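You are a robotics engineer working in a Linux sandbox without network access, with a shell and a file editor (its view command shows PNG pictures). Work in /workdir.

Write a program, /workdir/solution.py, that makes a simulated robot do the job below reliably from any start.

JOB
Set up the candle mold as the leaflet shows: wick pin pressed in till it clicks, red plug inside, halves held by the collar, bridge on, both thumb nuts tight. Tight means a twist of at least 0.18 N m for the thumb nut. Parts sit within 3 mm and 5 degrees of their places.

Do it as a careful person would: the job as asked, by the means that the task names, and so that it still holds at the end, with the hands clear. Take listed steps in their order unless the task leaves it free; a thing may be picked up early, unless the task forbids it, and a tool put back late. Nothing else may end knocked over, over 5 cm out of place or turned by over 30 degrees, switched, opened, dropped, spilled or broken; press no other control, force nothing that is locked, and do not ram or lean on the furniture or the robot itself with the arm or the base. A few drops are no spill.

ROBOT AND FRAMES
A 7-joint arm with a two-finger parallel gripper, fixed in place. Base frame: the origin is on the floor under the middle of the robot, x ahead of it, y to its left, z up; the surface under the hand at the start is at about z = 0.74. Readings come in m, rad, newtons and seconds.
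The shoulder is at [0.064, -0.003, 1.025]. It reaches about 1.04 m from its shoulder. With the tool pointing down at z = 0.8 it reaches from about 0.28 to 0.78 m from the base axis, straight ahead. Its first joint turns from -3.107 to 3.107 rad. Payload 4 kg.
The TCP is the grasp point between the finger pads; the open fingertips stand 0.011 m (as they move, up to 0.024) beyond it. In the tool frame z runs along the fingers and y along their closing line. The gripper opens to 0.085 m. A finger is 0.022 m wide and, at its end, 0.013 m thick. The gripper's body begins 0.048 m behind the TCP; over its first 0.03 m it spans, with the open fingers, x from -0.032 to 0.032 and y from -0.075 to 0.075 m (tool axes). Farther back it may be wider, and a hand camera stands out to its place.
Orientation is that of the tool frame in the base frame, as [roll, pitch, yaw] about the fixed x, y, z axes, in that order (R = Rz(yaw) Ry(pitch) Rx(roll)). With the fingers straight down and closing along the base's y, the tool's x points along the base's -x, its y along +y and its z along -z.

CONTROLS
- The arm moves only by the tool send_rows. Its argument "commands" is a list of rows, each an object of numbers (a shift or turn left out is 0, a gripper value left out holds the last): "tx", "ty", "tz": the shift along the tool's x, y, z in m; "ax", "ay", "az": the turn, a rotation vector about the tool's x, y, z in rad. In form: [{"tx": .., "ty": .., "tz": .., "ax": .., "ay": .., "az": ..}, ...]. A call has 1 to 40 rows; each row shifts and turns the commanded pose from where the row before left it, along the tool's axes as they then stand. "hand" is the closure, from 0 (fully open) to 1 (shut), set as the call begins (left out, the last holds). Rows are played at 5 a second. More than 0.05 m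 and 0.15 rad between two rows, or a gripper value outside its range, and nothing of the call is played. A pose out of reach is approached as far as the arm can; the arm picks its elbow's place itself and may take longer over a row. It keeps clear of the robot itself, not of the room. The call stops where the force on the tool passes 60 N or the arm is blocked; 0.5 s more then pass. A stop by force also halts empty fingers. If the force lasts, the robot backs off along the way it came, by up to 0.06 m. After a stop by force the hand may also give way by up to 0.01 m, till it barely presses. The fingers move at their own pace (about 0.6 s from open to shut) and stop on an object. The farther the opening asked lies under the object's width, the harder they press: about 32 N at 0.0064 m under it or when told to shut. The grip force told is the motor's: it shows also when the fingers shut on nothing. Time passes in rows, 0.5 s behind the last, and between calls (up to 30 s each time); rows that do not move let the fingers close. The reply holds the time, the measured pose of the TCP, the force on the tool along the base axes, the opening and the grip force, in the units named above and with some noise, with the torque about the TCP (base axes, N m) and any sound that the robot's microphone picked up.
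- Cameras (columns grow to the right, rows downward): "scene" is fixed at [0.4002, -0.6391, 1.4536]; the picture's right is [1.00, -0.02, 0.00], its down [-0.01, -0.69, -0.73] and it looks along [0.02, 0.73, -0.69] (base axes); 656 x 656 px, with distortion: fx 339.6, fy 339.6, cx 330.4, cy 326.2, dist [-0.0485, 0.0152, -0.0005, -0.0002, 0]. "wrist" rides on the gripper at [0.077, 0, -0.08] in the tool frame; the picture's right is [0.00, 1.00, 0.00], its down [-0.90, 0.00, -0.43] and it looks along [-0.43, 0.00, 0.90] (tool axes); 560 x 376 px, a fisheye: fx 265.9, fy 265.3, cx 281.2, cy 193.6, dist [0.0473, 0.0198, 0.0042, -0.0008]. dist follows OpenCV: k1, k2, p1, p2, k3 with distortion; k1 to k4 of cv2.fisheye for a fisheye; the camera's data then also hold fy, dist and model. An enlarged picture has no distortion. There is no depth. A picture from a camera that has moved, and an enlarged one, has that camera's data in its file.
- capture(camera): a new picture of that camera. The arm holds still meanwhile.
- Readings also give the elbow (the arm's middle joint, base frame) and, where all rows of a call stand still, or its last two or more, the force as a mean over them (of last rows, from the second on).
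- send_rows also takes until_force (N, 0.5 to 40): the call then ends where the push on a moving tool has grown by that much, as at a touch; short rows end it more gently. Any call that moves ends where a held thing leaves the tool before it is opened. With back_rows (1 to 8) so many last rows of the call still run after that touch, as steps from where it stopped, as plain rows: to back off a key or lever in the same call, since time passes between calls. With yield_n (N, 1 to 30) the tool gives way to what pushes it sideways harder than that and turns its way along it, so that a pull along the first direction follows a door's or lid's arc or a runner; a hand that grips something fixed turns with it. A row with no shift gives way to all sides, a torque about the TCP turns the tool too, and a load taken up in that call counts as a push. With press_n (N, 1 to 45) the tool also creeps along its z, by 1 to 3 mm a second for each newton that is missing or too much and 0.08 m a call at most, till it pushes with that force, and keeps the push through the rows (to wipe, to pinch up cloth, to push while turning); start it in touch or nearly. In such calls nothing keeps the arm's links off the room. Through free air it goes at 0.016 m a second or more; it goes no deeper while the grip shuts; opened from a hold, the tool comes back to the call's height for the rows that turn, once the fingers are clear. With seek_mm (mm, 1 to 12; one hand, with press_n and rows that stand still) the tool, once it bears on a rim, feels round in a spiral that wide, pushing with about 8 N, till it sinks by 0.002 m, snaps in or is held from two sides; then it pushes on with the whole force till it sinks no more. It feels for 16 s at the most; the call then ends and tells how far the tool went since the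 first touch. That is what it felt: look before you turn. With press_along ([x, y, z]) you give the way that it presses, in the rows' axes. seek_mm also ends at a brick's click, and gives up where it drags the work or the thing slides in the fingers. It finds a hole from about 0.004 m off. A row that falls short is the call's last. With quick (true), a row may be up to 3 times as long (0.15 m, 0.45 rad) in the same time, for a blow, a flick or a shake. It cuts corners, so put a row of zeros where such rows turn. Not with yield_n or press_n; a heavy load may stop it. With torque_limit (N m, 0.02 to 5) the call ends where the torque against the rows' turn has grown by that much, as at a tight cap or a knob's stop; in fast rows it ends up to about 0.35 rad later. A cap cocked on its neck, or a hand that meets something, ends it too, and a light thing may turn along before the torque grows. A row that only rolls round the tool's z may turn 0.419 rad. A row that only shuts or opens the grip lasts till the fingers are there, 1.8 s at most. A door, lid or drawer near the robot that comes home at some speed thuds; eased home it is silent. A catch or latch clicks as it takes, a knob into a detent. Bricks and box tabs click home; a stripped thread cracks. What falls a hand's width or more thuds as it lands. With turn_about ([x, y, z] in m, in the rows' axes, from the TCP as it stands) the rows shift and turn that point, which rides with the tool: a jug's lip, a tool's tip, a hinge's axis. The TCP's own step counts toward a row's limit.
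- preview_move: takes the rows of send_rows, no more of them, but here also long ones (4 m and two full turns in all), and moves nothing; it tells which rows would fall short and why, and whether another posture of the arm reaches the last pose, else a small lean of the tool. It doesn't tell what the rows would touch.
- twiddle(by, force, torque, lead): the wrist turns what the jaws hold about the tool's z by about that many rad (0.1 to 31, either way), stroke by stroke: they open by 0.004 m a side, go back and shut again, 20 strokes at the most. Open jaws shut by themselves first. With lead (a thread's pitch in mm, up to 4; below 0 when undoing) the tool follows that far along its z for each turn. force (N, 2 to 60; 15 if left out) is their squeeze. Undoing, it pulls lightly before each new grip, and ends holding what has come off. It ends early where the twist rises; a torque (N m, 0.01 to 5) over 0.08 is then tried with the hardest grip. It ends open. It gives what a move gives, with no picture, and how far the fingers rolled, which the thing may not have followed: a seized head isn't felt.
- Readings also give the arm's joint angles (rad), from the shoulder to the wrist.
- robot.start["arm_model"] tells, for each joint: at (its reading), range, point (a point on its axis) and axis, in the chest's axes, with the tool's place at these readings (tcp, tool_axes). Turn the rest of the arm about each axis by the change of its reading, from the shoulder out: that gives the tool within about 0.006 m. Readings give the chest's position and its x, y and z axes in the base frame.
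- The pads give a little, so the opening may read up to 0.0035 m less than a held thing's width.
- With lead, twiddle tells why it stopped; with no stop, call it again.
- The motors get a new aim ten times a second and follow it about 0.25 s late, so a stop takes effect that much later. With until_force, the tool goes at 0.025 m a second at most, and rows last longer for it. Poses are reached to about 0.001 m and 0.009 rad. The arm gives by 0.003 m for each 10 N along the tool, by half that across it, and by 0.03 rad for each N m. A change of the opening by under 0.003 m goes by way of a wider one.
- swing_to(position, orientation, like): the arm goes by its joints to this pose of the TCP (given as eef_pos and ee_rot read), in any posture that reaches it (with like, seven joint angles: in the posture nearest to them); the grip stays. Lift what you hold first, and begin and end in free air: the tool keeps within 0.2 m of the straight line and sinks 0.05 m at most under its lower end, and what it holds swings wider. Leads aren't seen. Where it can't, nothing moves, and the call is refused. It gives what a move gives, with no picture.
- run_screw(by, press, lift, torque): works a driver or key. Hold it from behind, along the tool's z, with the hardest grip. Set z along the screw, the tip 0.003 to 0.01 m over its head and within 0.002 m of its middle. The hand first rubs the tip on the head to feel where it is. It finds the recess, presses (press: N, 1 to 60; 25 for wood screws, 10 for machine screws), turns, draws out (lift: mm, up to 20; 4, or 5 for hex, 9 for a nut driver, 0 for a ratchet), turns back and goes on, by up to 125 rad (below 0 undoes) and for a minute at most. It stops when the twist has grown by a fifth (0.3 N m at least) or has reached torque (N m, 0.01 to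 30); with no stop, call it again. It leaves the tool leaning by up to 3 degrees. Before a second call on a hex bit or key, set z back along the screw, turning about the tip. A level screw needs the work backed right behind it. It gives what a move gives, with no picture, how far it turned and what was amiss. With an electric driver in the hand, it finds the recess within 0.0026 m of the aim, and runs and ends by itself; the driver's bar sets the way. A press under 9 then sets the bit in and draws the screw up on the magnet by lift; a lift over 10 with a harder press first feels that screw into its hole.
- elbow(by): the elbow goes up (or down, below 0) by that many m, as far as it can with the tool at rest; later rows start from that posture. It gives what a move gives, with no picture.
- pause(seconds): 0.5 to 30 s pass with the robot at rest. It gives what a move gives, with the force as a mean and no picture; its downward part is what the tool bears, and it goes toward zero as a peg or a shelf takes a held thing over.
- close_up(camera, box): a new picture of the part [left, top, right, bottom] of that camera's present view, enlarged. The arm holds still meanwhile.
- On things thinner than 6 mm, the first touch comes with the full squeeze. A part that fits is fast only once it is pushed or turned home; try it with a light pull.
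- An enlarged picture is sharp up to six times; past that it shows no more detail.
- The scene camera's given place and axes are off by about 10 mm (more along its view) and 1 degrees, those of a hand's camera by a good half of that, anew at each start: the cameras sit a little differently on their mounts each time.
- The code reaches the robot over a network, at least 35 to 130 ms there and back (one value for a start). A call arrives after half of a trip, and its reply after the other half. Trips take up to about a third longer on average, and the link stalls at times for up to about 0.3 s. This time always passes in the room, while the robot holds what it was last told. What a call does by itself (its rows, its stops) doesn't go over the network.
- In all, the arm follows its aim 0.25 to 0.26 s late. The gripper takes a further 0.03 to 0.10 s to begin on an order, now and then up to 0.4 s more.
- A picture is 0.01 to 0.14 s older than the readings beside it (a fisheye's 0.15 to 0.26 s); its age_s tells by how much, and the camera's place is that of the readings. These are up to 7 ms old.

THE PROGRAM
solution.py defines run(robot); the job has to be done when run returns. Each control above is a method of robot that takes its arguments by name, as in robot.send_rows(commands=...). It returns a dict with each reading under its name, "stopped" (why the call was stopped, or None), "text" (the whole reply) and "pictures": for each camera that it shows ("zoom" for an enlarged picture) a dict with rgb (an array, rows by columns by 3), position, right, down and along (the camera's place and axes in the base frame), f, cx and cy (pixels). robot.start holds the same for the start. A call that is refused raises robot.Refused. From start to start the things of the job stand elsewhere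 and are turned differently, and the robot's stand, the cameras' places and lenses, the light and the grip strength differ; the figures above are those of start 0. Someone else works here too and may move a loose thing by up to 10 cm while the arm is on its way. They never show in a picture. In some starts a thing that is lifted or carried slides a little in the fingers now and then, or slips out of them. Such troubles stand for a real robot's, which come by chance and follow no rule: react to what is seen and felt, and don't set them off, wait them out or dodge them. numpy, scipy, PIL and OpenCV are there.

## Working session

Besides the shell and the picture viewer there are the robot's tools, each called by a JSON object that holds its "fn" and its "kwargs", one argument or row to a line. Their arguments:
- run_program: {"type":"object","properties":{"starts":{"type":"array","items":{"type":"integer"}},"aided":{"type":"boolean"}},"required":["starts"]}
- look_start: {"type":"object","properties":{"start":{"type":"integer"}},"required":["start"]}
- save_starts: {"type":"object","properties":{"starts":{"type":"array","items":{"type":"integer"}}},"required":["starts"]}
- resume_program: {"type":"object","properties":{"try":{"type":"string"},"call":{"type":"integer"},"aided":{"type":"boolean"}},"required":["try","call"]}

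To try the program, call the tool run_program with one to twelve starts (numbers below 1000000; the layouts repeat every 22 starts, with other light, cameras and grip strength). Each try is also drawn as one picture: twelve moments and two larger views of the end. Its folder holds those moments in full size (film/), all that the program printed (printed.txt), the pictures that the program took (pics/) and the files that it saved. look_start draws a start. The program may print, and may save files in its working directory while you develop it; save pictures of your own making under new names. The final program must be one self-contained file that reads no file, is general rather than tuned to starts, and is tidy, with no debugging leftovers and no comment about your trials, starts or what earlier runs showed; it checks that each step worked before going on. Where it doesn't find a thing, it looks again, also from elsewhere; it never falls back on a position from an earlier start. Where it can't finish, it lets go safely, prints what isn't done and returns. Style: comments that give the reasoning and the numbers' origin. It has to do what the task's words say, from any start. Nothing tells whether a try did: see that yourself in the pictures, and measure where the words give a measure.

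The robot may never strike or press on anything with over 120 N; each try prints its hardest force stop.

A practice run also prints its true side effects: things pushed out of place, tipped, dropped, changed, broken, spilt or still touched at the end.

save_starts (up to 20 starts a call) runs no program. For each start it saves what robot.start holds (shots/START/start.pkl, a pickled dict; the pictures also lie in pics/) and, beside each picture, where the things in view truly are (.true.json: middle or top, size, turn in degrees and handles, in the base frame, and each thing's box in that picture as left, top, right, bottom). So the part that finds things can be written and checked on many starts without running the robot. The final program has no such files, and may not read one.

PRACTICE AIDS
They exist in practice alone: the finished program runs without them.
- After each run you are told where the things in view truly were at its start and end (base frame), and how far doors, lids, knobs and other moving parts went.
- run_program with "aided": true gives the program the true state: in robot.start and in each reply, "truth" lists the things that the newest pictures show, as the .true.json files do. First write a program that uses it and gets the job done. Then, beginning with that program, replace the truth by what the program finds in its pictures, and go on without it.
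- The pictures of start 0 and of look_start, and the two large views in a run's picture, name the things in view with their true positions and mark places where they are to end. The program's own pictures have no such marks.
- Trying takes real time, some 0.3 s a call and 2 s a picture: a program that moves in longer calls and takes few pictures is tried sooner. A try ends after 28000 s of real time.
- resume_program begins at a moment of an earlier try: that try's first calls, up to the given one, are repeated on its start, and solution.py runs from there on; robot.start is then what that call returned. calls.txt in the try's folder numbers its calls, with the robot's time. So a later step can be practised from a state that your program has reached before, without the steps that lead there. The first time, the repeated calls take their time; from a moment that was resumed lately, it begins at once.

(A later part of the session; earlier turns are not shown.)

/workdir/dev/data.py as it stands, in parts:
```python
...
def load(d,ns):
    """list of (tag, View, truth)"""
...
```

```bash
cd /workdir/dev && cat exp_drop.py && cat mock.py && cat mont.py && cat last.sh && ls ../runs ../runs/020 ../runs/019
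```

```text
def run(robot):
    job = Job(robot); arm = job.arm
    rng = np.random.default_rng(int(abs(robot.start["pictures"]["scene"]["position"][0]) * 1e6))
    job.unfold(); job.calibrate(); job.survey(0)
    note("first survey")
    layout = int(round(job.foot[0, 3] * 100)) * 100 + int(round(job.foot[1, 3] * 100))
    steps = [(Pin, pose(-PIN_DEPTH * Z), 0.014, job.press_pin), (Plug, pose(), 0.108, job.slip_plug),
             (Half, pose(0.011 * Y, np.pi / 2 * Z), 0.027, lambda: job.stand_half(1)),
             (Half, pose(-0.011 * Y, -np.pi / 2 * Z), 0.027, lambda: job.stand_half(-1)),
             (Collar, pose(0.048 * Z), 0.036, job.slide_collar),
             (Bridge, pose(SHOULDERS * Z, np.pi / 2 * Z), 0.028, job.lay_bridge),
             (Nut, pose((0, POST, 0.092)), 0.014, None), (Nut, pose((0, -POST, 0.092)), 0.014, None)]
    NAME = {Pin: 'wick pin', Plug: 'mold plug', Half: 'mold half', Collar: 'mold collar', Bridge: 'wick bridge', Nut: 'thumb nut'}
    stage = int(rng.choice([0, 0, 1, 2, 3, 4, 5, 6]))
    note("stage", stage)

    def truths(kind):
        return [t for t in robot.capture(camera="scene")["truth"] if t['name'] == NAME[kind]]

    def views(kind, t):
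        middle = np.array(t['centre']) + rng.normal(0, 0.005, 3)
        for yaw, tilt in ((-2.2, -0.35), (-1.2, -0.1), (0, 0.4), (1.2, -0.1), (2.2, -0.35)):
            job.travel(looking_at(middle, 0.23, azimuth(middle) + yaw, tilt), hand=0.0)
            job.eyes.zoom(middle, kind.size + 0.05)
        note("views", kind.name, middle)

    for k, (kind, seat, entry, step) in enumerate(steps):
        for again in range(3):
            try:
                if k < stage:
                    step(); break
                job.pick(kind); thing = job.held
                others = [t.pose[:3, 3] for t in job.loose if t.kind is kind and t is not thing]
                if kind is Half and stage > 2 and k == 3: others.append(job.foot[:3, 3] + [0, 0.012, 0])
                seat = max((seat @ pose(turn=turn * Z) for turn in kind.alike), key=lambda s: job.merit(job.carrying(job.foot @ s), 0.04, job.tops(but=thing)))
                end = job.carrying(job.foot @ pose(entry * Z) @ seat)
                start = arm.tool; up = job.aloft(start); top = job.aloft(end)
                way = [drawn_in(pose(z * (up - start)[2, 3] * Z) @ start) for z in np.linspace(0.1, 1, 10)]
                way += arm.sweep(way[-1], top)
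                way += [drawn_in(pose(z * (top - end)[2, 3] * Z) @ end) for z in np.linspace(0.9, 0, 8)]
                dist = np.cumsum([norm((a - b)[:3, 3]) for a, b in zip(way, [start] + way)])
                i = int(np.searchsorted(dist, rng.uniform(0.1, 1) * dist[-1]))
                job.held = None
                arm.go(*way[:i + 1])
                at = arm.tool @ job.hold
                arm.go(still=8, hand=closure(job.grip.width + 0.006))
                job.rise()
                ts = [t for t in truths(kind) if all(norm((t['centre'] - o)[:2]) > 0.02 for o in others)]
                if not ts:
                    job.travel(job.overhead(azimuth(at[:3, 3]), norm(at[:2, 3]) - 0.12, 0.35), hand=0.0)
                    ts = [t for t in robot.capture(camera="wrist")["truth"] if t['name'] == NAME[kind] and all(norm((t['centre'] - o)[:2]) > 0.02 for o in others)]
                if not ts:
                    note("DROP", kind.name, "lost"); job.loose.remove(thing); break
                t = min(ts, key=lambda t: norm((t['centre'] - at[:3, 3])[:2]))
                note("DROP", kind.name, "from", (inv(job.foot) @ at)[:3, 3] * 1e3, "to", apply(inv(job.foot), np.array(t['centre'])) * 1e3, "tilt", t['tilt'], t['centre'], t['yaw'])
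                if t['tilt'] < 4 and t['foot_top_z'][0] < 0.743 and kind is not Pin:
                    thing.pose = pose((*t['centre'][:2], job.table), np.radians(t['yaw']) * Z) @ pose(-0.0115 * X * (kind is Half))
                    if again < 1: continue
                    break
                views(kind, t)
                job.loose.remove(thing)
                job.clutter = np.vstack([job.clutter, np.array(ring(0.02, 8)) + [*t['centre'][:2], t['foot_top_z'][1]]])
                break
            except Setback as e:
                note("setback", kind.name, str(e))
                job.held = None; arm.grip(0.08); job.rise()
                job.survey(0)
    job.survey(0)
    note("last survey")
import sys,json,glob,pickle
import numpy as np
np.set_printoptions(precision=3,suppress=True,linewidth=200)
LOG=[]
def note(*a):
    if a[0] in('take',): LOG.append('%s m=%.1f r=%.3f tilt=%.2f%s'%(a[1],a[2]*1e3,norm(a[3][:2]-SHOULDER[:2]),a[5].tilt,' PINCH' if a[5].width==0.009 else ''))
for f in('p1_base','p2_fit','p3_parts','p4_eyes','p5_job'): exec(open(f+'.py').read())
K={'mold plug':Plug,'mold half':Half,'mold collar':Collar,'wick bridge':Bridge,'thumb nut':Nut,'wick pin':Pin,'mold foot':Foot}
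class Fake:
    Refused=ValueError
    def __init__(s): s.T=placed(hand(np.pi),np.array([.3175,.3326,.987])); s.w=.085; s.t=0; s.start=s.r()
    def r(s,**k): return {'eef_pos':s.T[:3,3],'ee_rot':Rotation.from_matrix(s.T[:3,:3]).as_euler('xyz'),'gripper_width':s.w,'stopped':None,'text':'heard','ft_force':[0,0,0],'joint angles':[azimuth(s.T[:3,3]),0,0,0,0,0,posture(s.T)[2]],**k}
    def send_rows(s,commands,hand=None,**k):
        assert 0<len(commands)<=40
        for c in commands:
            v=[c.get(n,0) for n in('tx','ty','tz','ax','ay','az')]; assert norm(v[:3])<=.05 and norm(v[3:])<=.15
            s.T=s.T@pose(v[:3],v[3:]); sp,b,j=posture(s.T); s.t+=.2
            if sp>.7345 or not .15<b<2.15 or abs(j)>3.0:
                m='  !! posture %.3f %.2f %.2f in %s'%(sp,b,j,[f.function for f in inspect.stack()[2:6]])
                if not LOG or LOG[-1][-30:]!=m[-30:]: LOG.append(m)
        s.t+=.8
        if hand is not None:
            s.w=OPEN*(1-hand)
            if hand==1: s.w=next((f.frame.f_locals['grip'].width for f in inspect.stack() if f.function=='take'),.005)
        return s.r()
    def twiddle(s,**k): return s.r(stopped='torque')
import inspect
Eyes.wide=lambda s:None; Eyes.zoom=lambda s,*a:None
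Eyes.measure=lambda s,v,o,g,*a:(g,1.0); Eyes.calibrate=lambda s,v,f:(f,1.0)
def clutter(s,*a): return np.vstack([[0,0,0]]+[np.array(ring(t['size'][0]/2,12))+[*t['centre'][:2],.77] for t in TR if 'clay' in t['name']])
Eyes.clutter=clutter
def search(s,views,kind,grid,z,count):
    out=[]
    for t in TR:
        if K.get(t['name']) is kind:
            a=np.radians(t['yaw'])+(kind is Foot)*np.pi/2; out.append(pose((*t['centre'][:2],z),a*Z)@pose(-0.0115*X*(kind is Half)))
    return out
Eyes.search=search
for n in map(int,sys.argv[1:]) if sys.argv[1:] else range(22):
    import lay; TR=lay.layout(n)
    if not any(t['name']=='mold foot' for t in TR): TR.append({'name':'mold foot','yaw':-90,'centre':np.array([t['centre'] for t in TR if t['name']=='wick pin'][0])-[.069,.236,0]})
    LOG.clear(); r=Fake(); print(n,end=' '); run(r); print('   t=%.0f'%r.t,' | '.join(l for l in LOG if 'tilt=0.00' not in l or float(l.split('m=')[1].split()[0])<8))
import sys,glob
from PIL import Image, ImageDraw
def mont(fs,cols=3,out='/tmp/m.png',size=None):
    ims=[Image.open(f).convert('RGB') if isinstance(f,str) else Image.fromarray(f) for f in fs]
    if size: 
        for i in ims: i.thumbnail((size,size),Image.LANCZOS)
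    W=max(i.width for i in ims);H=max(i.height for i in ims)
    cols=min(cols,len(ims))
    im=Image.new('RGB',(W*cols,H*((len(ims)+cols-1)//cols)))
    for k,i in enumerate(ims):
        im.paste(i,(W*(k%cols),H*(k//cols)))
        if isinstance(fs[k],str): ImageDraw.Draw(im).text((W*(k%cols)+3,H*(k//cols)+3),fs[k].split('/')[-1],fill=(255,0,255))
    im.save(out)
if __name__=='__main__':
    a=sys.argv[1:]; cols=int(a[0]); size=int(a[1]) or None
    mont(a[2:],cols,size=size)
#!/bin/bash
# usage: last.sh cols size  -> montage of the last run's zooms
cd /workdir; d=$(ls -d runs/* | tail -1); echo $d; date; tail -1 $d/calls.txt; cd $d/pics; python3 /workdir/dev/mont.py $1 $2 $(ls *zoom.png)
../runs:
003_start4
004_start2
005_start2
006_start2
007_start2
008_start2
009_start2
010_start2
011_start2
012_start2
013_start2
014_start2
015_start2
016_start2
017_start1
017_start12
017_start4
017_start7
018_start22
018_start24
018_start25
018_start27
018_start28
018_start30
018_start31
018_start32
018_start33
018_start35
018_start36
018_start37
019_start25
019_start45
019_start46
019_start48
019_start50
019_start60
020_start61
020_start62
020_start63
020_start64
020_start65
020_start66
020_start67
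020_start69ls: cannot access '../runs/020': No such file or directory
ls: cannot access '../runs/019': No such file or directory
```

```bash
cd /workdir/runs && cat 019_start45/notes.txt | cut -c1-230
```

```text
[2 t=6] step find the foot
[4 t=7] search foot 0.694 [0.64 0.33]
[14 t=31] calib 0.870 [0.64 0.32 0.76] [[-0.   -0.9  -0.43  0.08] [ 1.   -0.    0.    0.  ] [-0.   -0.43  0.9  -0.08] [ 0.    0.    0.    1.  ]]
[26 t=48] search wick pin 0.778 [0.71 0.56]
[26 t=48] search red plug 0.840 [0.54 0.46]
[26 t=48] search mold half 0.919 [0.49 0.26]
[26 t=48] search mold half 0.843 [0.77 0.41]
[26 t=48] search collar 0.819 [0.57 0.16]
[26 t=48] search bridge 0.575 [0.73 0.04]
[26 t=48] search thumb nut 0.837 [0.58 0.06]
[26 t=48] search thumb nut 0.700 [0.64 0.01]
[26 t=48] step press the pin in
[26 t=48] take wick pin 0.005 [0.71 0.56 0.75] 4.189 Grip(at=(0, 0, 0.078), width=0.005, opening=0.03, yaw=0.0, tilt=-0.5, bonus=0.0)
[31 t=68] sight wick pin 0.992 [ 1.65 -2.87  0.03] | err [-0.1 -0.9 -0.7] tilt 1.9/2
[35 t=72] sight wick pin 1.000 [-0.21  0.35 -0.01] | err [-0.3 -0.6 -0.7] tilt 1.9/2
[41 t=81] shut wick pin 0.005
[42 t=81] hold wick pin 0.625 [-1.76  0.06  0.  ] [-0.05  0.   -0.  ] | err [ 0.7  1.9 -0.7] tilt 1.8/2
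[45 t=86] foot 0.959 [0.22 0.01 0.  ] | err [ 0.4 -0.3 -0.2] tilt 0.0/0
[52 t=96] hold wick pin 0.887 [-0.03 -0.15 -1.15] [-0.13 -0.39 -0.  ] | err [ 1.3  1.2 -1.5] tilt 0.9/1
[57 t=102] pin [0. 0. 0.] [-1.27 -0.04 -0.73] [-0.8, -0.1, 0.3]
[58 t=102] hold wick pin 0.762 [1.59 0.18 0.03] [ 0.18 -1.38  0.  ] | err [ 0.8  1.5 -0.2] tilt 1.4/0
[61 t=106] pin [0. 0. 0.] [ 0.17  0.61 -3.76] [-0.1, 0.5, 0.4]
    !! [62 t=108] ['heard: snap']
[62 t=108] pressed 1.116 [0.0, 1.4, 6.7] True
[64 t=111] step put the plug on
[70 t=122] tip 0.942 [ -0.9   -3.53 103.94] | err [-0.1  0.  -1.2] tilt 1.9/2
[84 t=143] tip 0.992 [ -0.34   0.14 104.  ] | err [ 0.2 -0.2 -1.2] tilt 0.2/0
[84 t=143] take red plug 0.008 [0.54 0.46 0.74] 1.745 Grip(at=(0, 0, 0.007), width=0.037, opening=0.055, yaw=0.0, tilt=0.0, bonus=0.0)
[86 t=146] sight red plug 0.985 [ 0.83 -0.76  0.  ] | err [-0.2 -0.6 -0.2] tilt 0.0/0
[90 t=153] sight red plug 0.000 [0. 0. 0.] | err [ 48.8 -78.6  -0.2] tilt 0.0/0
[90 t=153] setback put the plug on the red plug isn't where it was
[103 t=170] search wick pin 0.635 [0.64 0.32]
[103 t=170] search red plug 0.798 [0.49 0.54]
[103 t=170] search mold half 0.905 [0.49 0.26]
[103 t=170] search mold half 0.731 [0.77 0.41]
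[103 t=170] search collar 0.759 [0.57 0.16]
[103 t=170] search bridge 0.565 [0.73 0.04]
[103 t=170] search thumb nut 0.751 [0.58 0.06]
[103 t=170] search thumb nut 0.722 [0.64 0.01]
[103 t=170] step put the plug on
[108 t=186] tip 0.950 [ -0.6   -0.17 104.  ] | err [ 0.1 -0.4 -1.2] tilt 0.3/0
[108 t=186] take red plug 0.008 [0.49 0.54 0.74] 1.920 Grip(at=(0, 0, 0.007), width=0.037, opening=0.055, yaw=0.0, tilt=0.0, bonus=0.0)
[110 t=188] sight red plug 0.985 [ 0.28 -0.94  0.  ] | err [ 0.3 -0.7 -0.2] tilt 0.0/0
[115 t=197] sight red plug 1.000 [ 0.35 -0.18  0.  ] | err [ 0.6 -0.9 -0.2] tilt 0.0/0
[121 t=204] shut red plug 0.036
[122 t=204] hold red plug 0.721 [ 0.27 -0.15  0.  ] [0. 0. 0.] | err [-0.3 -0.6 -0.2] tilt 0.0/0
[125 t=209] foot 0.833 [-0.21  0.16  0.  ] | err [ 0.1 -0.1 -0.2] tilt 0.0/0
[127 t=210] hold red plug 0.838 [ 0.37 -0.02  0.76] [-0.03  0.67  0.  ] | err [ 0.4 -0.   0.8] tilt 0.6/0
[130 t=215] feel red plug [0. 0. 0.] [-0.47  0.29 85.17] [-0.1, 0.1, -0.9]
[132 t=223] feel red plug [0. 0. 0.] [ 1.09  0.35 27.37] [0.3, -0.7, 0.1]
[136 t=226] confirm red plug 0.838 [-0.19 -0.18  1.57] [ 0.08  0.49 -0.01] | err [-0.  -0.3  0.9] tilt 0.5/0
[136 t=226] step stand the first half
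[136 t=226] take mold half 0.010 [0.49 0.26 0.74] 0 Grip(at=(0.0115, 0, 0.056), width=0.0457, opening=0.062, yaw=3.141592653589793, tilt=0.0, bonus=0.0031415926535897933)
[138 t=230] sight mold half 0.828 [-0.33 -1.28  0.  ] | err [-0.5  0.2 -0.2] tilt 0.0/0
[142 t=236] sight mold half 0.861 [0.19 0.12 0.  ] | err [-0.4  0.3 -0.2] tilt 0.0/0
[148 t=244] shut mold half 0.046
[149 t=244] hold mold half 0.803 [-0.11 -0.11  0.  ] [0.   0.   0.37] | err [-0.5  0.3 -0.2] tilt 0.0/0
[152 t=253] foot 0.780 [-0.06 -0.26  0.  ] | err [ 0.1 -0.4 -0.2] tilt 0.0/0
[154 t=255] hold mold half 0.852 [ 0.38 -0.54 -0.16] [-0.42 -0.28 -0.58] | err [0.9 0.3 0.3] tilt 0.3/0
[160 t=267] feel mold half [0. 0. 0.] [-0.59 -0.14  0.5 ] [-0.7, 0.4, 0.5]
[164 t=270] confirm mold half 0.975 [-0.49  0.1  -0.22] [-0.11 -0.51  0.33] | err [ 0.4 -0.2 -0.8] tilt 0.5/0
[164 t=270] step stand the second half
[164 t=270] take mold half 0.008 [0.77 0.41 0.74] 0 Grip(at=(0.0115, 0, 0.056), width=0.0457, opening=0.062, yaw=3.141592653589793, tilt=np.float64(0.45000000000000007), bonus=0.0031415926535897933)
[166 t=276] sight mold half 0.893 [-0.22 -0.15  0.  ] | err [ 0.1  0.  -0.2] tilt 0.0/0
[171 t=282] sight mold half 0.885 [0.1  0.29 0.  ] | err [ 0.2  0.3 -0.2] tilt 0.0/0
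[175 t=288] shut mold half 0.046
[181 t=305] take mold half 0.011 [0.52 0.48 0.74] 0 Grip(at=(0.0115, 0, 0.056), width=0.0457, opening=0.062, yaw=3.141592653589793, tilt=0.0, bonus=0.0031415926535897933)
[183 t=307] sight mold half 0.885 [-1.07 -0.15  0.  ] | err [-0.1  0.1 -0.2] tilt 0.0/0
[187 t=312] sight mold half 0.861 [-0.15  0.13  0.  ] | err [-0.3  0.2 -0.2] tilt 0.0/0
[192 t=319] shut mold half 0.046
[193 t=319] hold mold half 0.861 [-0.04  0.25  0.  ] [-0.    0.   -0.19] | err [-0.1  0.2 -0.2] tilt 0.0/0
[196 t=324] foot 0.788 [-0.16  0.23  0.  ] | err [-0.1 -0.2 -0.2] tilt 0.0/0
[198 t=325] hold mold half 0.967 [ 0.79  0.07 -0.1 ] [ 0.1  -0.59  0.27] | err [-0.5 -0.1 -0.2] tilt 0.7/0
[204 t=337] feel mold half [0. 0. 0.] [-0.63  0.49  0.76] [-1.0, -0.1, 2.2]
[208 t=340] confirm mold half 0.902 [ 0.76 -0.25 -0.02] [ 0.12 -0.39  0.09] | err [ 0.6 -0.6 -0.6] tilt 0.4/0
[208 t=340] step slide the collar on
[208 t=340] take collar 0.008 [0.57 0.16 0.74] 1.222 Grip(at=(0, 0, 0.005), width=0.058, opening=0.074, yaw=0.0, tilt=0.0, bonus=0.0)
[210 t=343] sight collar 0.900 [ 1.32 -0.74  0.  ] | err [-0.2 -0.5 -0.2] tilt 0.0/0
[214 t=350] sight collar 0.830 [-0.3   0.53  0.  ] | err [-0.5 -0.  -0.2] tilt 0.0/0
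[219 t=357] shut collar 0.057
[220 t=357] hold collar 0.650 [-0.22 -0.25  0.  ] [0. 0. 0.] | err [-0.3 -0.3 -0.2] tilt 0.0/0
[223 t=361] foot 0.742 [0.09 0.14 0.  ] | err [ 0.  -0.  -0.2] tilt 0.0/0
[225 t=362] hold collar 0.760 [-0.04  0.05  0.2 ] [0.16 0.63 0.  ] | err [-0.2  0.3  0.1] tilt 0.6/0
[228 t=370] feel collar [0. 0. 0.] [1.16 0.22 0.51] [-0.9, -1.6, 3.5]
[232 t=374] confirm collar 0.490 [0.09 0.99 0.42] [0.44 3.04 0.01] | err [ 0.3  0.4 -0.3] tilt 3.1/0
[232 t=374] step lay the bridge on
[238 t=380] tip 0.975 [  0.22   1.49 103.99] | err [ 0.1 -0.3 -1.2] tilt 0.8/1
[252 t=400] tip 0.983 [ -0.25   1.28 103.99] | err [-0.1  0.6 -1.2] tilt 0.7/0
[263 t=417] tip 0.958 [ -0.24  -0.02 104.  ] | err [-0.1 -0.  -1.2] tilt 0.1/0
[263 t=417] take bridge 0.007 [0.73 0.04 0.74] 3.142 Grip(at=(0, 0, 0.003), width=0.02, opening=0.036, yaw=0.0, tilt=0.0, bonus=0.0)
[265 t=420] sight bridge 0.767 [ 1.17 -1.06  0.  ] | err [ 0.7  0.1 -0.2] tilt 0.0/0
[270 t=428] sight bridge 0.825 [-0.47  0.45  0.  ] | err [ 0.2  0.6 -0.2] tilt 0.0/0
[275 t=435] shut bridge 0.020
[276 t=435] hold bridge 0.658 [ 0.12 -0.15  0.  ] [ 0.    0.   -0.06] | err [-0.7 -0.2 -0.2] tilt 0.0/0
[279 t=440] foot 0.810 [ 0.06 -0.34  0.  ] | err [ 0.1 -0.4 -0.2] tilt 0.0/0
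[282 t=442] hold bridge 0.642 [-0.02 -0.04  0.36] [-0.1  -0.13  0.03] | err [-0.2  0.1  0.2] tilt 0.2/0
[285 t=448] feel bridge [0. 0. 0.] [-0.22 -0.78  1.06] [0.7, 0.9, 2.0]
[289 t=451] confirm bridge 0.558 [ 0.53 -0.1   0.93] [ 0.03  0.14 -0.24] | err [-0.4  0.5  0.3] tilt 0.1/0
[289 t=451] step run the first nut down
[289 t=451] take thumb nut 0.008 [0.58 0.06 0.74] 1.047 Grip(at=(0, 0, 0.0055), width=0.0278, opening=0.044, yaw=0.0, tilt=0.0, bonus=0.0)
[292 t=455] sight thumb nut 1.000 [-1.64  0.1   0.  ] | err [-0.1  0.3 -0.2] tilt 0.0/0
[296 t=462] sight thumb nut 1.000 [0.32 0.08 0.  ] | err [ 0.2  0.4 -0.2] tilt 0.0/0
[301 t=469] shut thumb nut 0.028
[302 t=469] hold thumb nut 1.000 [0.02 0.33 0.  ] [0. 0. 0.] | err [-0.1 -0.4 -0.2] tilt 0.0/0
[305 t=473] foot 0.638 [0.05 0.2  0.  ] | err [ 0.1 -0.2 -0.2] tilt 0.0/0
[307 t=475] hold thumb nut 1.000 [ 0.53 -0.06  0.62] [-0.03 -0.14  0.  ] | err [-0.2  0.9  0.5] tilt 0.2/0
[310 t=479] feel thumb nut [0. 0. 0.] [ 0.28 -0.1   7.01] [-1.0, 0.4, 0.8]
    !! [311 t=541] ['fingers rolled: 16.057']
[311 t=541] twist [  0.51  52.27 126.17] None
    !! [312 t=612] ['fingers rolled: 15.708']
[312 t=612] twist [  0.11  52.67 124.17] None
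    !! [313 t=659] ['fingers rolled: 6.301', 'STOP the twist at the wrist rose to the torque asked for']
[313 t=659] twist [ -0.09  52.37 124.27] the twist at the wrist rose to the torque asked for
[317 t=662] confirm thumb nut 0.600 [2.35 1.97 4.56] [1.12 2.81 0.03] | err [1.7 2.1 3.9] tilt 3.0/0
[317 t=662] step run the second nut down
[317 t=662] take thumb nut 0.008 [0.64 0.01 0.74] 0.175 Grip(at=(0, 0, 0.0055), width=0.0278, opening=0.044, yaw=0.0, tilt=0.0, bonus=0.0)
[319 t=665] sight thumb nut 0.883 [-0.68 -0.43  0.  ] | err [-0.2 -0.2 -0.2] tilt 0.0/0
[323 t=672] sight thumb nut 0.767 [0.09 0.15 0.  ] | err [-0.1 -0.1 -0.2] tilt 0.0/0
[327 t=678] shut thumb nut 0.028
[328 t=678] hold thumb nut 0.717 [-0.27 -0.22  0.  ] [-0. -0. -0.] | err [-0.3 -0.3 -0.2] tilt 0.0/1
[331 t=682] foot 0.398 [-0.44  0.17  0.  ] | err [-0.3 -0.  -0.2] tilt 0.0/0
[333 t=684] hold thumb nut 0.967 [ 0.52 -0.1   0.61] [-0.31 -0.11  0.  ] | err [ 0.8 -0.   0.4] tilt 0.4/1
[337 t=689] feel thumb nut [0. 0. 0.] [ 0.66 -0.22  7.01] [-0.3, 0.4, 0.2]
    !! [338 t=751] ['fingers rolled: 15.708']
[338 t=751] twist [ -0.08 -52.4  127.07] None
    !! [339 t=822] ['fingers rolled: 15.708']
[339 t=822] twist [  0.32 -52.3  124.67] None
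    !! [340 t=871] ['fingers rolled: 6.51', 'STOP the twist at the wrist rose to the torque asked for']
[340 t=871] twist [  0.32 -52.3  124.57] the twist at the wrist rose to the torque asked for
[344 t=874] confirm thumb nut 0.600 [ 3.49 -0.64  5.6 ] [1.65 2.17 0.  ] | err [ 3.3 -0.7  4.9] tilt 2.7/0
[344 t=874] step tighten the second nut
    !! [348 t=890] ['fingers rolled: 2.007']
[348 t=890] twist [ -0.08 -52.4  121.77] None
    !! [349 t=902] ['fingers rolled: 0.367', 'STOP the twist at the wrist rose to the torque asked for']
[349 t=902] twist [  0.42 -52.7  121.67] the twist at the wrist rose to the torque asked for
[350 t=903] step tighten the first nut
    !! [354 t=921] ['fingers rolled: 2.007']
[354 t=921] twist [  0.23  51.5  120.87] None
    !! [355 t=953] ['fingers rolled: 2.007']
[355 t=953] twist [  0.23  51.   121.17] None
    !! [356 t=989] ['fingers rolled: 2.007']
[356 t=989] twist [  0.23  51.9  120.87] None
    !! [357 t=1019] ['fingers rolled: 1.012', 'STOP the twist at the wrist rose to the torque asked for']
[357 t=1019] twist [  0.23  51.5  121.07] the twist at the wrist rose to the torque asked for
```

```bash
cd /workdir/runs && tail -22 019_start50/notes.txt | cut -c1-260; echo; tail -22 019_start60/notes.txt | cut -c1-260; grep -h DROP 020_*/notes.txt | cut -c1-200
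```

```text
During handling of the above exception, another exception occurred:

Traceback (most recent call last):
  File "solution.py", line 1056, in run
    try: _run(_P)
         ~~~~^^^^
  File "solution.py", line 1008, in run
    job.recover()
    ~~~~~~~~~~~^^
  File "solution.py", line 980, in recover
    self.rise()
    ~~~~~~~~~^^
  File "solution.py", line 571, in rise
    self.move(*[drawn_in(pose(z * Z) @ tool) for z in np.linspace(0, by, int(by / 0.025) + 2)[1:]])
    ~~~~~~~~~^^^^^^^^^^^^^^^^^^^^^^^^^^^^^^^^^^^^^^^^^^^^^^^^^^^^^^^^^^^^^^^^^^^^^^^^^^^^^^^^^^^^^^
  File "solution.py", line 558, in move
    if stopped := self.go(*way, **options):
                  ~~~~~~~^^^^^^^^^^^^^^^^^
  File "solution.py", line 554, in go
    raise Setback(f"the {name} slipped out of the fingers")
<run_path>.Setback: the thumb nut slipped out of the fingers


During handling of the above exception, another exception occurred:

Traceback (most recent call last):
  File "solution.py", line 1056, in run
    try: _run(_P)
         ~~~~^^^^
  File "solution.py", line 1008, in run
    job.recover()
    ~~~~~~~~~~~^^
  File "solution.py", line 980, in recover
    self.rise()
    ~~~~~~~~~^^
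  File "solution.py", line 571, in rise
    self.move(*[drawn_in(pose(z * Z) @ tool) for z in np.linspace(0, by, int(by / 0.025) + 2)[1:]])
    ~~~~~~~~~^^^^^^^^^^^^^^^^^^^^^^^^^^^^^^^^^^^^^^^^^^^^^^^^^^^^^^^^^^^^^^^^^^^^^^^^^^^^^^^^^^^^^^
  File "solution.py", line 558, in move
    if stopped := self.go(*way, **options):
                  ~~~~~~~^^^^^^^^^^^^^^^^^
  File "solution.py", line 554, in go
    raise Setback(f"the {name} slipped out of the fingers")
<run_path>.Setback: the thumb nut slipped out of the fingers
[226 t=343] DROP bridge from [ 39.76 -99.36 119.6 ] to [  39.8  -102.95    1.81] tilt 10 [0.681, -0.033, 0.757] -86.000
[255 t=391] DROP thumb nut from [-84.51 -80.65 120.2 ] to [-69.11 -83.41  -1.19] tilt 90 [0.572, -0.014, 0.754] -100.000
[282 t=437] DROP thumb nut from [ -64.72 -209.46   92.4 ] to [ -64.73 -209.43   -7.19] tilt 0 [0.577, -0.14, 0.748] -68.000
[299 t=461] DROP thumb nut from [ -51.6  -178.93  120.9 ] to [ -93.27 -116.29   -7.19] tilt 0 [0.548, -0.047, 0.748] -72.000
[73 t=124] DROP red plug from [-179.37  112.34   65.9 ] to [-179.46  111.67   -6.54] tilt 0 [0.461, 0.132, 0.749] 122.000
[88 t=146] DROP red plug from [-99.48  61.87 118.7 ] to [-99.53  60.56  -6.54] tilt 0 [0.541, 0.081, 0.749] 98.000
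[104 t=166] DROP mold half from [ 20.5  297.85  51.34] to [ -0.17 323.42  -4.54] tilt 90 [0.64, 0.344, 0.751] -127.000
[128 t=201] DROP mold half from [ -6.66  91.24 120.21] to [92.5  84.29 -3.54] tilt 90 [0.733, 0.105, 0.752] -66.000
[154 t=245] DROP collar from [-128.02  -75.77  105.8 ] to [-127.73  -75.4    -6.54] tilt 0 [0.513, -0.055, 0.749] -56.000
[169 t=266] DROP collar from [-127.55  -75.91   66.4 ] to [-130.72  -72.39   -6.54] tilt 0 [0.51, -0.052, 0.749] -59.000
[187 t=289] DROP bridge from [  65.38 -144.9   101.4 ] to [  53.2  -126.65   -9.54] tilt 0 [0.694, -0.106, 0.746] 0.000
[202 t=309] DROP bridge from [  52.71 -126.63   38.9 ] to [  53.2  -126.65   -9.54] tilt 0 [0.694, -0.106, 0.746] 1.000
[219 t=333] DROP thumb nut from [  -1.19 -100.06  120.1 ] to [  -0.76 -100.58   -7.54] tilt 0 [0.64, -0.08, 0.748] 93.000
[236 t=359] DROP thumb nut from [  0.27  52.16 118.9 ] to [ -0.55  51.42 106.46] tilt 0 [0.64, 0.072, 0.862] -119.000
[282 t=436] DROP thumb nut from [ -0.58 -51.94 106.7 ] to [ -0.69 -52.58 106.46] tilt 0 [0.64, -0.032, 0.862] 80.000
[146 t=227] DROP mold half from [-175.68   37.03   65.1 ] to [-214.81   77.48   -4.6 ] tilt 90 [0.426, 0.149, 0.751] 153.000
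[172 t=274] DROP collar from [ -65.71 -128.88  119.2 ] to [ -67.7  -128.02   -6.6 ] tilt 0 [0.571, -0.058, 0.749] 34.000
[190 t=298] DROP collar from [ -69.47 -128.41  106.3 ] to [ -68.69 -129.03   -6.6 ] tilt 0 [0.57, -0.059, 0.749] 38.000
[210 t=325] DROP bridge from [  26.37 -110.72  121.1 ] to [  21.26 -123.11   -5.6 ] tilt 90 [0.66, -0.054, 0.75] 160.000
[238 t=369] DROP thumb nut from [ -69.58 -166.58  119.9 ] to [ -68.9  -206.03   -7.6 ] tilt 180 [0.569, -0.136, 0.748] -52.000
[264 t=413] DROP thumb nut from [  7.3  -88.73 119.5 ] to [ 15.   -98.17  -1.6 ] tilt 90 [0.654, -0.029, 0.754] 7.000
[45 t=88] DROP wick pin from [ 0.88 -0.05 31.07] to [-10.18  55.26   6.73] tilt 99 [0.63, 0.375, 0.762] -169.000
[72 t=128] DROP red plug from [-114.     84.97  119.2 ] to [-187.18   95.26   -6.27] tilt 0 [0.453, 0.415, 0.749] 12.000
[103 t=180] DROP red plug from [-196.39  -39.28  119.2 ] to [-194.18  -38.74   -6.27] tilt 0 [0.446, 0.281, 0.749] 11.000
[117 t=201] DROP mold half from [-0.23 11.52 97.78] to [ -4.18 -23.74  40.73] tilt 44 [0.636, 0.296, 0.796] 88.000
[142 t=244] DROP mold half from [-108.15 -102.84  120.46] to [ -4.18 -23.74  40.73] tilt 44 [0.636, 0.296, 0.796] 88.000
[173 t=291] DROP collar from [ -0.01   0.71 119.1 ] to [81.82  5.26 -6.27] tilt 180 [0.722, 0.325, 0.749] -114.000
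[199 t=335] DROP bridge from [ 33.51 -97.83 119.  ] to [ 34.82 -98.74   2.73] tilt 10 [0.675, 0.221, 0.758] 83.000
[223 t=378] DROP thumb nut from [ -85.4 -210.4  118.9] to [ -85.18 -209.74   -7.27] tilt 0 [0.555, 0.11, 0.748] -81.000
[237 t=399] DROP thumb nut from [-47.68 -96.98 118.7 ] to [ -47.18 -115.74   -4.27] tilt 45 [0.593, 0.204, 0.751] -85.000
[264 t=443] DROP thumb nut from [ -16.3  -123.54  119.9 ] to [ -17.18 -122.74   -7.27] tilt 0 [0.623, 0.197, 0.748] 126.000
[284 t=474] DROP thumb nut from [  0.63 -51.41 119.6 ] to [ -0.18 -51.74 106.73] tilt 0 [0.64, 0.268, 0.862] 133.000
[190 t=307] DROP collar from [ -9.08 -68.45 118.8 ] to [ 15.13 -46.66  26.38] tilt 42 [0.655, 0.073, 0.782] -95.000
[216 t=350] DROP bridge from [ 116.71 -249.08   63.3 ] to [ 112.02 -247.72   -9.62] tilt 0 [0.752, -0.128, 0.746] -87.000
[231 t=370] DROP bridge from [ 112.2  -248.25   38.  ] to [ 114.02 -247.72   -9.62] tilt 0 [0.754, -0.128, 0.746] -87.000
[246 t=392] DROP thumb nut from [ -97.39 -209.67   92.5 ] to [ -91.96 -206.6    -7.62] tilt 0 [0.548, -0.087, 0.748] 85.000
[260 t=413] DROP thumb nut from [ -78.45 -169.01  120.2 ] to [-109.93 -149.59   -7.62] tilt 180 [0.53, -0.03, 0.748] 36.000
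[300 t=486] DROP thumb nut from [-147.95 -135.01   78.4 ] to [-140.93 -140.58   -4.62] tilt 45 [0.499, -0.021, 0.751] 67.000
[45 t=86] DROP wick pin from [ 25.   114.06 119.13] to [-45.29  95.27 -12.25] tilt 90 [0.645, 0.265, 0.743] -40.000
[72 t=127] DROP red plug from [-23.24   3.58 119.9 ] to [-23.09   3.32  16.75] tilt 0 [0.667, 0.173, 0.772] 129.000
[96 t=165] DROP mold half from [-79.73 168.58 107.1 ] to [-92.17  42.17  -3.25] tilt 90 [0.598, 0.212, 0.752] 83.000
[123 t=212] DROP mold half from [-79.8   36.05 118.68] to [-93.16  38.17  -3.25] tilt 90 [0.597, 0.208, 0.752] 95.000
[165 t=278] DROP collar from [-110.32  -73.9   119.8 ] to [-109.92  -73.87   -6.25] tilt 0 [0.58, 0.096, 0.749] 120.000
[180 t=300] DROP bridge from [   4.18 -187.54   79.4 ] to [   4.33 -187.62   -9.25] tilt 0 [0.694, -0.018, 0.746] 77.000
[198 t=322] DROP bridge from [   3.55 -187.3    93.6 ] to [   3.33 -187.63   -9.25] tilt 0 [0.693, -0.018, 0.746] 78.000
[215 t=347] DROP thumb nut from [ -9.97  16.64 120.8 ] to [130.68 108.65  -1.25] tilt 90 [0.821, 0.278, 0.754] -156.000
[240 t=385] DROP thumb nut from [ -43.01 -297.16  118.4 ] to [ -43.44 -295.73   -7.25] tilt 0 [0.646, -0.126, 0.748] -22.000
[257 t=408] DROP thumb nut from [ -13.09 -122.32  119.2 ] to [ -13.82 -120.66   -7.25] tilt 0 [0.676, 0.049, 0.748] -17.000
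[269 t=393] DROP thumb nut from [   0.68 -198.71  121.9 ] to [   0.33 -198.24   -6.5 ] tilt 0 [0.641, 0.121, 0.748] 125.000
[284 t=414] DROP thumb nut from [-21.62 -63.32 120.8 ] to [-26.23 -66.15   9.5 ] tilt 180 [0.614, 0.253, 0.764] 70.000
[309 t=455] DROP thumb nut from [   1.1  -198.68   52.4 ] to [ -33.72 -211.12   -6.5 ] tilt 180 [0.607, 0.108, 0.748] 81.000
[213 t=309] DROP collar from [-100.37  -54.5   119.  ] to [-100.06  -53.54   -6.03] tilt 0 [0.59, 0.166, 0.749] 160.000
[228 t=331] DROP collar from [-33.56 -17.53 119.7 ] to [-137.07   -2.55   -6.03] tilt 0 [0.553, 0.217, 0.749] -56.000
[244 t=354] DROP bridge from [ 13.6  -37.01 119.8 ] to [ 25.94 -39.52  11.97] tilt 40 [0.716, 0.18, 0.767] -117.000
[269 t=391] DROP thumb nut from [ -46.53 -227.58   66.6 ] to [-113.02 -248.54   -7.03] tilt 180 [0.577, -0.029, 0.748] -99.000
[295 t=437] DROP thumb nut from [  10.81 -240.71  117.5 ] to [  10.98 -241.52   -7.03] tilt 0 [0.701, -0.022, 0.748] -150.000
[312 t=460] DROP thumb nut from [   5.73 -204.63  119.  ] to [   5.97 -203.52   -7.03] tilt 0 [0.696, 0.016, 0.748] -141.000
```

```bash
cd /workdir/runs && for s in 50 60 46; do grep -E "twist|rolled|setback|feel thumb|step (run|tig)" 019_start$s/notes.txt | grep -v '^ *File\|raise' | cut -c1-200; echo; done; grep -h -B1 -A1 "left the tool" 01[89]*/notes.txt | cut -c1-170
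```

```text
[248 t=356] step run the first nut down
[261 t=375] setback run the first nut down the fingers missed the thumb nut
[274 t=393] step run the first nut down
[298 t=433] feel thumb nut [0. 0. 0.] [0.14 0.42 7.04] [0.7, 0.1, 0.1]
    !! [299 t=496] ['fingers rolled: 16.057']
[299 t=496] twist [  0.57  51.93 126.85] None
    !! [300 t=567] ['fingers rolled: 15.708']
[300 t=567] twist [  0.77  52.13 125.65] None
    !! [301 t=644] ['fingers rolled: 10.629']
[301 t=644] twist [ -0.23  52.03 124.85] None
    !! [302 t=658] ['fingers rolled: 0.384', 'STOP the twist at the wrist rose to the torque asked for']
[302 t=658] twist [ -0.13  52.43 125.25] the twist at the wrist rose to the torque asked for
[306 t=661] step run the second nut down
[326 t=686] feel thumb nut [0. 0. 0.] [ 0.52  0.18 11.09] [-0.3, -0.3, 0.2]
[333 t=693] feel thumb nut [0. 0. 0.] [ 0.05  0.66 11.11] [0.1, -0.6, 0.4]
[337 t=696] feel thumb nut [-0.87 -0.5   0.  ] [ 1.12 -0.4  11.01] [0.0, 0.3, 0.0]
[341 t=700] feel thumb nut [ 0. -1.  0.] [ 0.5   0.55 10.87] [0.4, 0.7, 1.3]
[348 t=706] feel thumb nut [ 0.87 -0.5   0.  ] [ 0.36  0.9  11.07] [0.0, 0.0, 0.7]
[352 t=709] feel thumb nut [0.87 0.5  0.  ] [ 0.04  1.49 11.1 ] [-0.4, 0.4, 0.9]
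[359 t=716] feel thumb nut [0. 1. 0.] [-1.89 -0.45  9.3 ] [0.5, 0.8, -0.7]
[363 t=719] feel thumb nut [-0.87  0.5   0.  ] [ 0.27 -0.84 11.11] [0.3, -0.3, -0.4]
[369 t=725] feel thumb nut [-1.85 -0.77  0.  ] [ 1.2  -1.59 11.16] [-0.4, 0.0, -0.1]
[375 t=730] feel thumb nut [-0.77 -1.85  0.  ] [ 1.21 -0.68 11.1 ] [0.0, 0.1, 0.5]
[379 t=734] feel thumb nut [ 0.77 -1.85  0.  ] [ 1.94  0.48 11.07] [0.4, -0.2, 0.5]
[383 t=737] feel thumb nut [ 1.85 -0.77  0.  ] [ 0.11  2.74 11.06] [-0.7, 0.2, 0.6]
[387 t=741] feel thumb nut [1.85 0.77 0.  ] [-0.59  2.34 11.17] [-0.3, 0.1, 1.1]
[392 t=745] feel thumb nut [0.77 1.85 0.  ] [-2.66  0.43  9.37] [-0.9, 0.8, -0.1]
[396 t=749] feel thumb nut [-0.77  1.85  0.  ] [-2.69 -0.94  6.77] [0.2, 1.0, -3.9]
    !! [397 t=769] ['fingers rolled: 1.571', 'STOP the grip shut on nothing']
[397 t=769] twist [  0.01 -45.23 138.55] the grip shut on nothing
    !! [398 t=771] ['fingers rolled: 0.0', 'STOP the jaws are shut, and hold nothing']
[398 t=771] twist [  0.01 -45.23 138.55] the jaws are shut, and hold nothing
    !! [399 t=773] ['fingers rolled: 0.0', 'STOP the jaws are shut, and hold nothing']
[399 t=773] twist [  0.01 -45.23 138.55] the jaws are shut, and hold nothing
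    !! [400 t=775] ['fingers rolled: 0.0', 'STOP the jaws are shut, and hold nothing']
[400 t=775] twist [  0.01 -45.23 138.55] the jaws are shut, and hold nothing
    !! [401 t=777] ['fingers rolled: 0.0', 'STOP the jaws are shut, and hold nothing']
[401 t=777] twist [  0.01 -45.23 138.55] the jaws are shut, and hold nothing
    !! [402 t=779] ['fingers rolled: 0.0', 'STOP the jaws are shut, and hold nothing']
[402 t=779] twist [  0.01 -45.23 138.55] the jaws are shut, and hold nothing
[402 t=779] setback run the second nut down the nut doesn't come tight

[223 t=344] step run the first nut down
[244 t=373] feel thumb nut [0. 0. 0.] [-0.02  0.09  6.99] [0.3, 0.6, -0.9]
    !! [245 t=436] ['fingers rolled: 16.581']
[245 t=436] twist [  0.97  51.85 125.84] None
    !! [246 t=508] ['fingers rolled: 15.708']
[246 t=508] twist [  0.57  52.05 125.34] None
    !! [247 t=547] ['fingers rolled: 5.603', 'STOP the twist at the wrist rose to the torque asked for']
[247 t=547] twist [  0.27  51.65 124.84] the twist at the wrist rose to the torque asked for
[251 t=550] step run the second nut down
[274 t=580] feel thumb nut [0. 0. 0.] [ 0.37 -0.09  9.01] [1.3, -1.4, -0.3]
[279 t=584] feel thumb nut [0. 0. 0.] [ 0.63 -0.04  6.76] [0.8, -1.8, 0.3]
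    !! [280 t=645] ['fingers rolled: 14.312']
[280 t=645] twist [  0.09 -52.9  130.94] None
    !! [281 t=699] ['fingers rolled: 8.29', 'STOP the grip shut on nothing']
[281 t=699] twist [ -0.01 -52.5  135.14] the grip shut on nothing
    !! [282 t=701] ['fingers rolled: 0.0', 'STOP the jaws are shut, and hold nothing']
[282 t=701] twist [ -0.01 -52.5  135.14] the jaws are shut, and hold nothing
    !! [283 t=703] ['fingers rolled: 0.0', 'STOP the jaws are shut, and hold nothing']
[283 t=703] twist [ -0.01 -52.5  135.14] the jaws are shut, and hold nothing
    !! [284 t=705] ['fingers rolled: 0.0', 'STOP the jaws are shut, and hold nothing']
[284 t=705] twist [ -0.01 -52.5  135.14] the jaws are shut, and hold nothing
    !! [285 t=707] ['fingers rolled: 0.0', 'STOP the jaws are shut, and hold nothing']
[285 t=707] twist [ -0.01 -52.5  135.14] the jaws are shut, and hold nothing
[285 t=707] setback run the second nut down the nut doesn't come tight

[324 t=454] step run the first nut down
[348 t=483] feel thumb nut [0. 0. 0.] [-0.23  0.4   6.93] [3.2, 2.2, -2.1]
    !! [349 t=542] ['fingers rolled: 13.614']
[349 t=542] twist [  0.1   52.84 127.13] None
    !! [350 t=614] ['fingers rolled: 15.882']
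[350 t=614] twist [  0.    53.14 125.43] None
    !! [351 t=665] ['fingers rolled: 8.29', 'STOP the twist at the wrist rose to the torque asked for']
[351 t=665] twist [  0.5   52.74 124.73] the twist at the wrist rose to the torque asked for
[355 t=668] step run the second nut down
[377 t=696] feel thumb nut [0. 0. 0.] [-0.26  0.2   7.14] [-2.3, -1.9, 0.7]
    !! [378 t=757] ['fingers rolled: 14.661']
[378 t=757] twist [ -0.38 -51.74 126.73] None
    !! [379 t=829] ['fingers rolled: 15.708']
[379 t=829] twist [ -0.27 -51.54 124.73] None
    !! [380 t=879] ['fingers rolled: 7.575', 'STOP the twist at the wrist rose to the torque asked for']
[380 t=879] twist [ -0.58 -51.84 124.33] the twist at the wrist rose to the torque asked for
[384 t=882] step tighten the second nut
    !! [391 t=903] ['fingers rolled: 0.017', 'STOP the twist at the wrist rose to the torque asked for']
[391 t=903] twist [ -0.27 -50.94 121.23] the twist at the wrist rose to the torque asked for
[392 t=904] step tighten the first nut
    !! [396 t=921] ['fingers rolled: 0.262', 'STOP the twist at the wrist rose to the torque asked for']
[396 t=921] twist [  0.24  52.16 121.53] the twist at the wrist rose to the torque asked for

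[76 t=138] hold red plug 0.956 [0.05 0.14 0.  ] [-0.  0.  0.] | err [-0.4 -0.6 -0.3] tilt 0.0/0
    !! [78 t=143] ['heard: thud', 'STOP stopped in row 8: the held thing left the tool; the commanded pose is now the measured one']
[78 t=143] setback put the plug on the red plug slipped out of the fingers
--
[135 t=227] hold mold half 0.877 [0.36 0.03 0.  ] [-0.    0.   -0.22] | err [-0.4  0.6 -0.3] tilt 0.0/0
    !! [136 t=229] ['STOP stopped in row 6: the held thing left the tool; the commanded pose is now the measured one']
[136 t=229] setback stand the first half the mold half slipped out of the fingers
--
[46 t=86] foot 0.828 [0.18 0.4  0.  ] | err [ 0.2 -0.  -0.1] tilt 0.0/0
    !! [48 t=92] ['STOP stopped in row 23: the held thing left the tool; the commanded pose is now the measured one']
[48 t=92] setback press the pin in the wick pin slipped out of the fingers
```

```bash
cd /workdir/runs && python3 - <<'E'
import pickle
for s in (60,50):
    L=pickle.load(open(f'019_start{s}/log.pkl','rb'))
    for i in ([244,245,246,247,250,273,274,279,280,281,285] if s==60 else [300,302,305,319,320,321,322]):
        n,kw,r=L[i]
        print(s,i,n,{k:v for k,v in kw.items() if k!='commands'},r.get('eef_pos'),r.get('gripper_width'),r.get('ft_force'),[(t['name'][-4:],t['centre'],t['yaw'],t['tilt']) for t in r.get('truth',[]) if t['name'] in('thumb nut','mold foot')])
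print(L[299][2]['text'][:900])
E
cat 019_start60/printed.txt | tail -3; ls 019_start60 | grep -v '^n[0-9]'
```

```text
60 244 send_rows {'until_force': 4} [0.6396, 0.1216, 0.8841] 0.0279 [0.3, 0.6, -0.9] [(' nut', [0.64, 0.122, 0.862], -160.0, 0), (' nut', [0.672, -0.188, 0.748], 76.0, 0), ('foot', [0.64, 0.07, 0.799], -90.0, 0)]
60 245 twiddle {'by': 31, 'torque': 0.25, 'lead': 1.0} [0.6408, 0.122, 0.8814] 0.0415 [0.6, 0.2, -0.2] [(' nut', [0.64, 0.122, 0.859], -26.0, 0), (' nut', [0.672, -0.188, 0.748], 76.0, 0), ('foot', [0.64, 0.07, 0.799], -90.0, 0)]
60 246 twiddle {'by': 31, 'torque': 0.25, 'lead': 1.0} [0.6404, 0.1222, 0.8809] 0.0415 [-0.2, -0.4, -0.3] [(' nut', [0.64, 0.122, 0.857], 157.0, 0), (' nut', [0.672, -0.188, 0.748], 76.0, 0), ('foot', [0.64, 0.07, 0.799], -90.0, 0)]
60 247 twiddle {'by': 31, 'torque': 0.25, 'lead': 1.0} [0.6401, 0.1218, 0.8804] 0.042 [0.8, 0.6, 0.8] [(' nut', [0.64, 0.122, 0.856], -176.0, 0), (' nut', [0.672, -0.188, 0.748], 76.0, 0), ('foot', [0.64, 0.07, 0.799], -90.0, 0)]
60 250 send_rows {} [0.6407, 0.1209, 0.9034] 0.044 [-0.9, -0.3, -0.5] [(' nut', [0.64, 0.122, 0.856], -176.0, 0), (' nut', [0.672, -0.188, 0.748], 76.0, 0), ('foot', [0.64, 0.07, 0.799], -90.0, 0)]
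60 273 send_rows {} [0.6399, 0.0189, 0.8953] 0.0275 [0.0, -0.8, -0.4] [(' nut', [0.64, 0.122, 0.856], -176.0, 0), (' nut', [0.64, 0.019, 0.87], 112.0, 0), ('foot', [0.64, 0.07, 0.799], -90.0, 0)]
60 274 send_rows {'until_force': 4} [0.6401, 0.0184, 0.8896] 0.0275 [1.3, -1.4, -0.3] [(' nut', [0.64, 0.122, 0.856], -176.0, 0), (' nut', [0.64, 0.019, 0.864], 112.0, 1), ('foot', [0.64, 0.07, 0.799], -90.0, 0)]
60 279 send_rows {'until_force': 4} [0.6404, 0.0175, 0.8876] 0.0275 [0.8, -1.8, 0.3] [(' nut', [0.64, 0.122, 0.856], -177.0, 0), (' nut', [0.64, 0.018, 0.862], 112.0, 0), ('foot', [0.64, 0.07, 0.799], -90.0, 0)]
60 280 twiddle {'by': 31, 'torque': 0.25, 'lead': 1.0} [0.6403, 0.0179, 0.8865] 0.0416 [-0.8, 0.4, -0.1] [(' nut', [0.64, 0.123, 0.856], -176.0, 0), (' nut', [0.64, 0.019, 0.86], 13.0, 0), ('foot', [0.64, 0.071, 0.799], -90.0, 0)]
60 281 twiddle {'by': 31, 'torque': 0.25, 'lead': 1.0} [0.6402, 0.0183, 0.8907] 0.0001 [-0.5, -0.2, 0.7] [(' nut', [0.64, 0.122, 0.856], -176.0, 0), (' nut', [0.64, 0.018, 0.858], -93.0, 0), ('foot', [0.64, 0.07, 0.799], -90.0, 0)]
60 285 twiddle {'by': 31, 'torque': 0.25, 'lead': 1.0} [0.6402, 0.0183, 0.8907] 0.0001 [-0.1, 0.3, -0.1] [(' nut', [0.64, 0.122, 0.856], -176.0, 0), (' nut', [0.64, 0.018, 0.858], -93.0, 0), ('foot', [0.64, 0.07, 0.799], -90.0, 0)]
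50 300 twiddle {'by': 31, 'torque': 0.25, 'lead': 1.0} [0.6405, 0.0718, 0.8815] 0.0416 [-0.5, -0.2, 0.2] [(' nut', [0.628, -0.14, 0.748], 121.0, 0), (' nut', [0.64, 0.072, 0.857], -166.0, 0), ('foot', [0.64, 0.02, 0.799], -90.0, 0)]
50 302 twiddle {'by': 31, 'torque': 0.25, 'lead': 1.0} [0.6396, 0.0721, 0.8811] 0.042 [-1.0, -0.2, 0.5] [(' nut', [0.628, -0.14, 0.748], 121.0, 0), (' nut', [0.64, 0.072, 0.856], 180.0, 0), ('foot', [0.64, 0.02, 0.799], -90.0, 0)]
50 305 send_rows {} [0.64, 0.0718, 0.9032] 0.0441 [0.3, -0.3, -0.3] [(' nut', [0.628, -0.14, 0.748], 121.0, 0), (' nut', [0.64, 0.072, 0.856], 180.0, 0), ('foot', [0.64, 0.02, 0.799], -90.0, 0)]
50 319 send_rows {} [0.6278, -0.1403, 0.9065] 0.028 [0.3, 0.3, -0.5] [(' nut', [0.628, -0.141, 0.884], 122.0, 1), (' nut', [0.64, 0.072, 0.856], 180.0, 0), ('foot', [0.64, 0.02, 0.799], -90.0, 0)]
50 320 send_rows {} [0.6386, -0.0326, 0.9058] 0.028 [-0.4, -0.1, -0.4] [(' nut', [0.639, -0.033, 0.883], 151.0, 0), (' nut', [0.64, 0.072, 0.856], 180.0, 0), ('foot', [0.64, 0.02, 0.799], -90.0, 0)]
50 321 close_up {'camera': 'wrist', 'box': [172, 102, 397, 327]} None None None [(' nut', [0.639, -0.033, 0.883], 151.0, 0), (' nut', [0.64, 0.072, 0.856], 180.0, 0), ('foot', [0.64, 0.02, 0.799], -90.0, 0)]
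50 322 send_rows {} [0.6401, -0.0345, 0.9048] 0.028 [-0.3, 0.4, -1.0] [(' nut', [0.64, -0.035, 0.882], 152.0, 0), (' nut', [0.64, 0.072, 0.856], 180.0, 0), ('foot', [0.64, 0.02, 0.799], -90.0, 0)]
t: 495.6
eef_pos: [0.6403, 0.0716, 0.8827]
ee_rot: [3.129, -0.002, -3.136]
ft_force: [0.1, 0.1, 0.8]
mean force: [0.16, -0.12, 0.02]
moment: [0.02, 0.03, 0.0]
gripper_width: 0.043
grip_force: 0.1
joint angles: [0.475, 0.871, 0.754, 1.229, -0.595, 1.262, -2.862]
elbow: [0.3516, 0.1417, 1.292]
chest position: [0.0001, 0.0, 1.0248]
chest axes: [[1.0, 0.0, 0.0], [0.0, 1.0, 0.0], [0.0, 0.0, 1.0]]
fingers rolled: 16.057
strokes: 6
  File "solution.py", line 554, in go
    raise Setback(f"the {name} slipped out of the fingers")
<run_path>.Setback: the thumb nut slipped out of the fingers
calls.txt
film
film.png
log.pkl
notes.pkl
notes.txt
pics
printed.txt
solution.py
```

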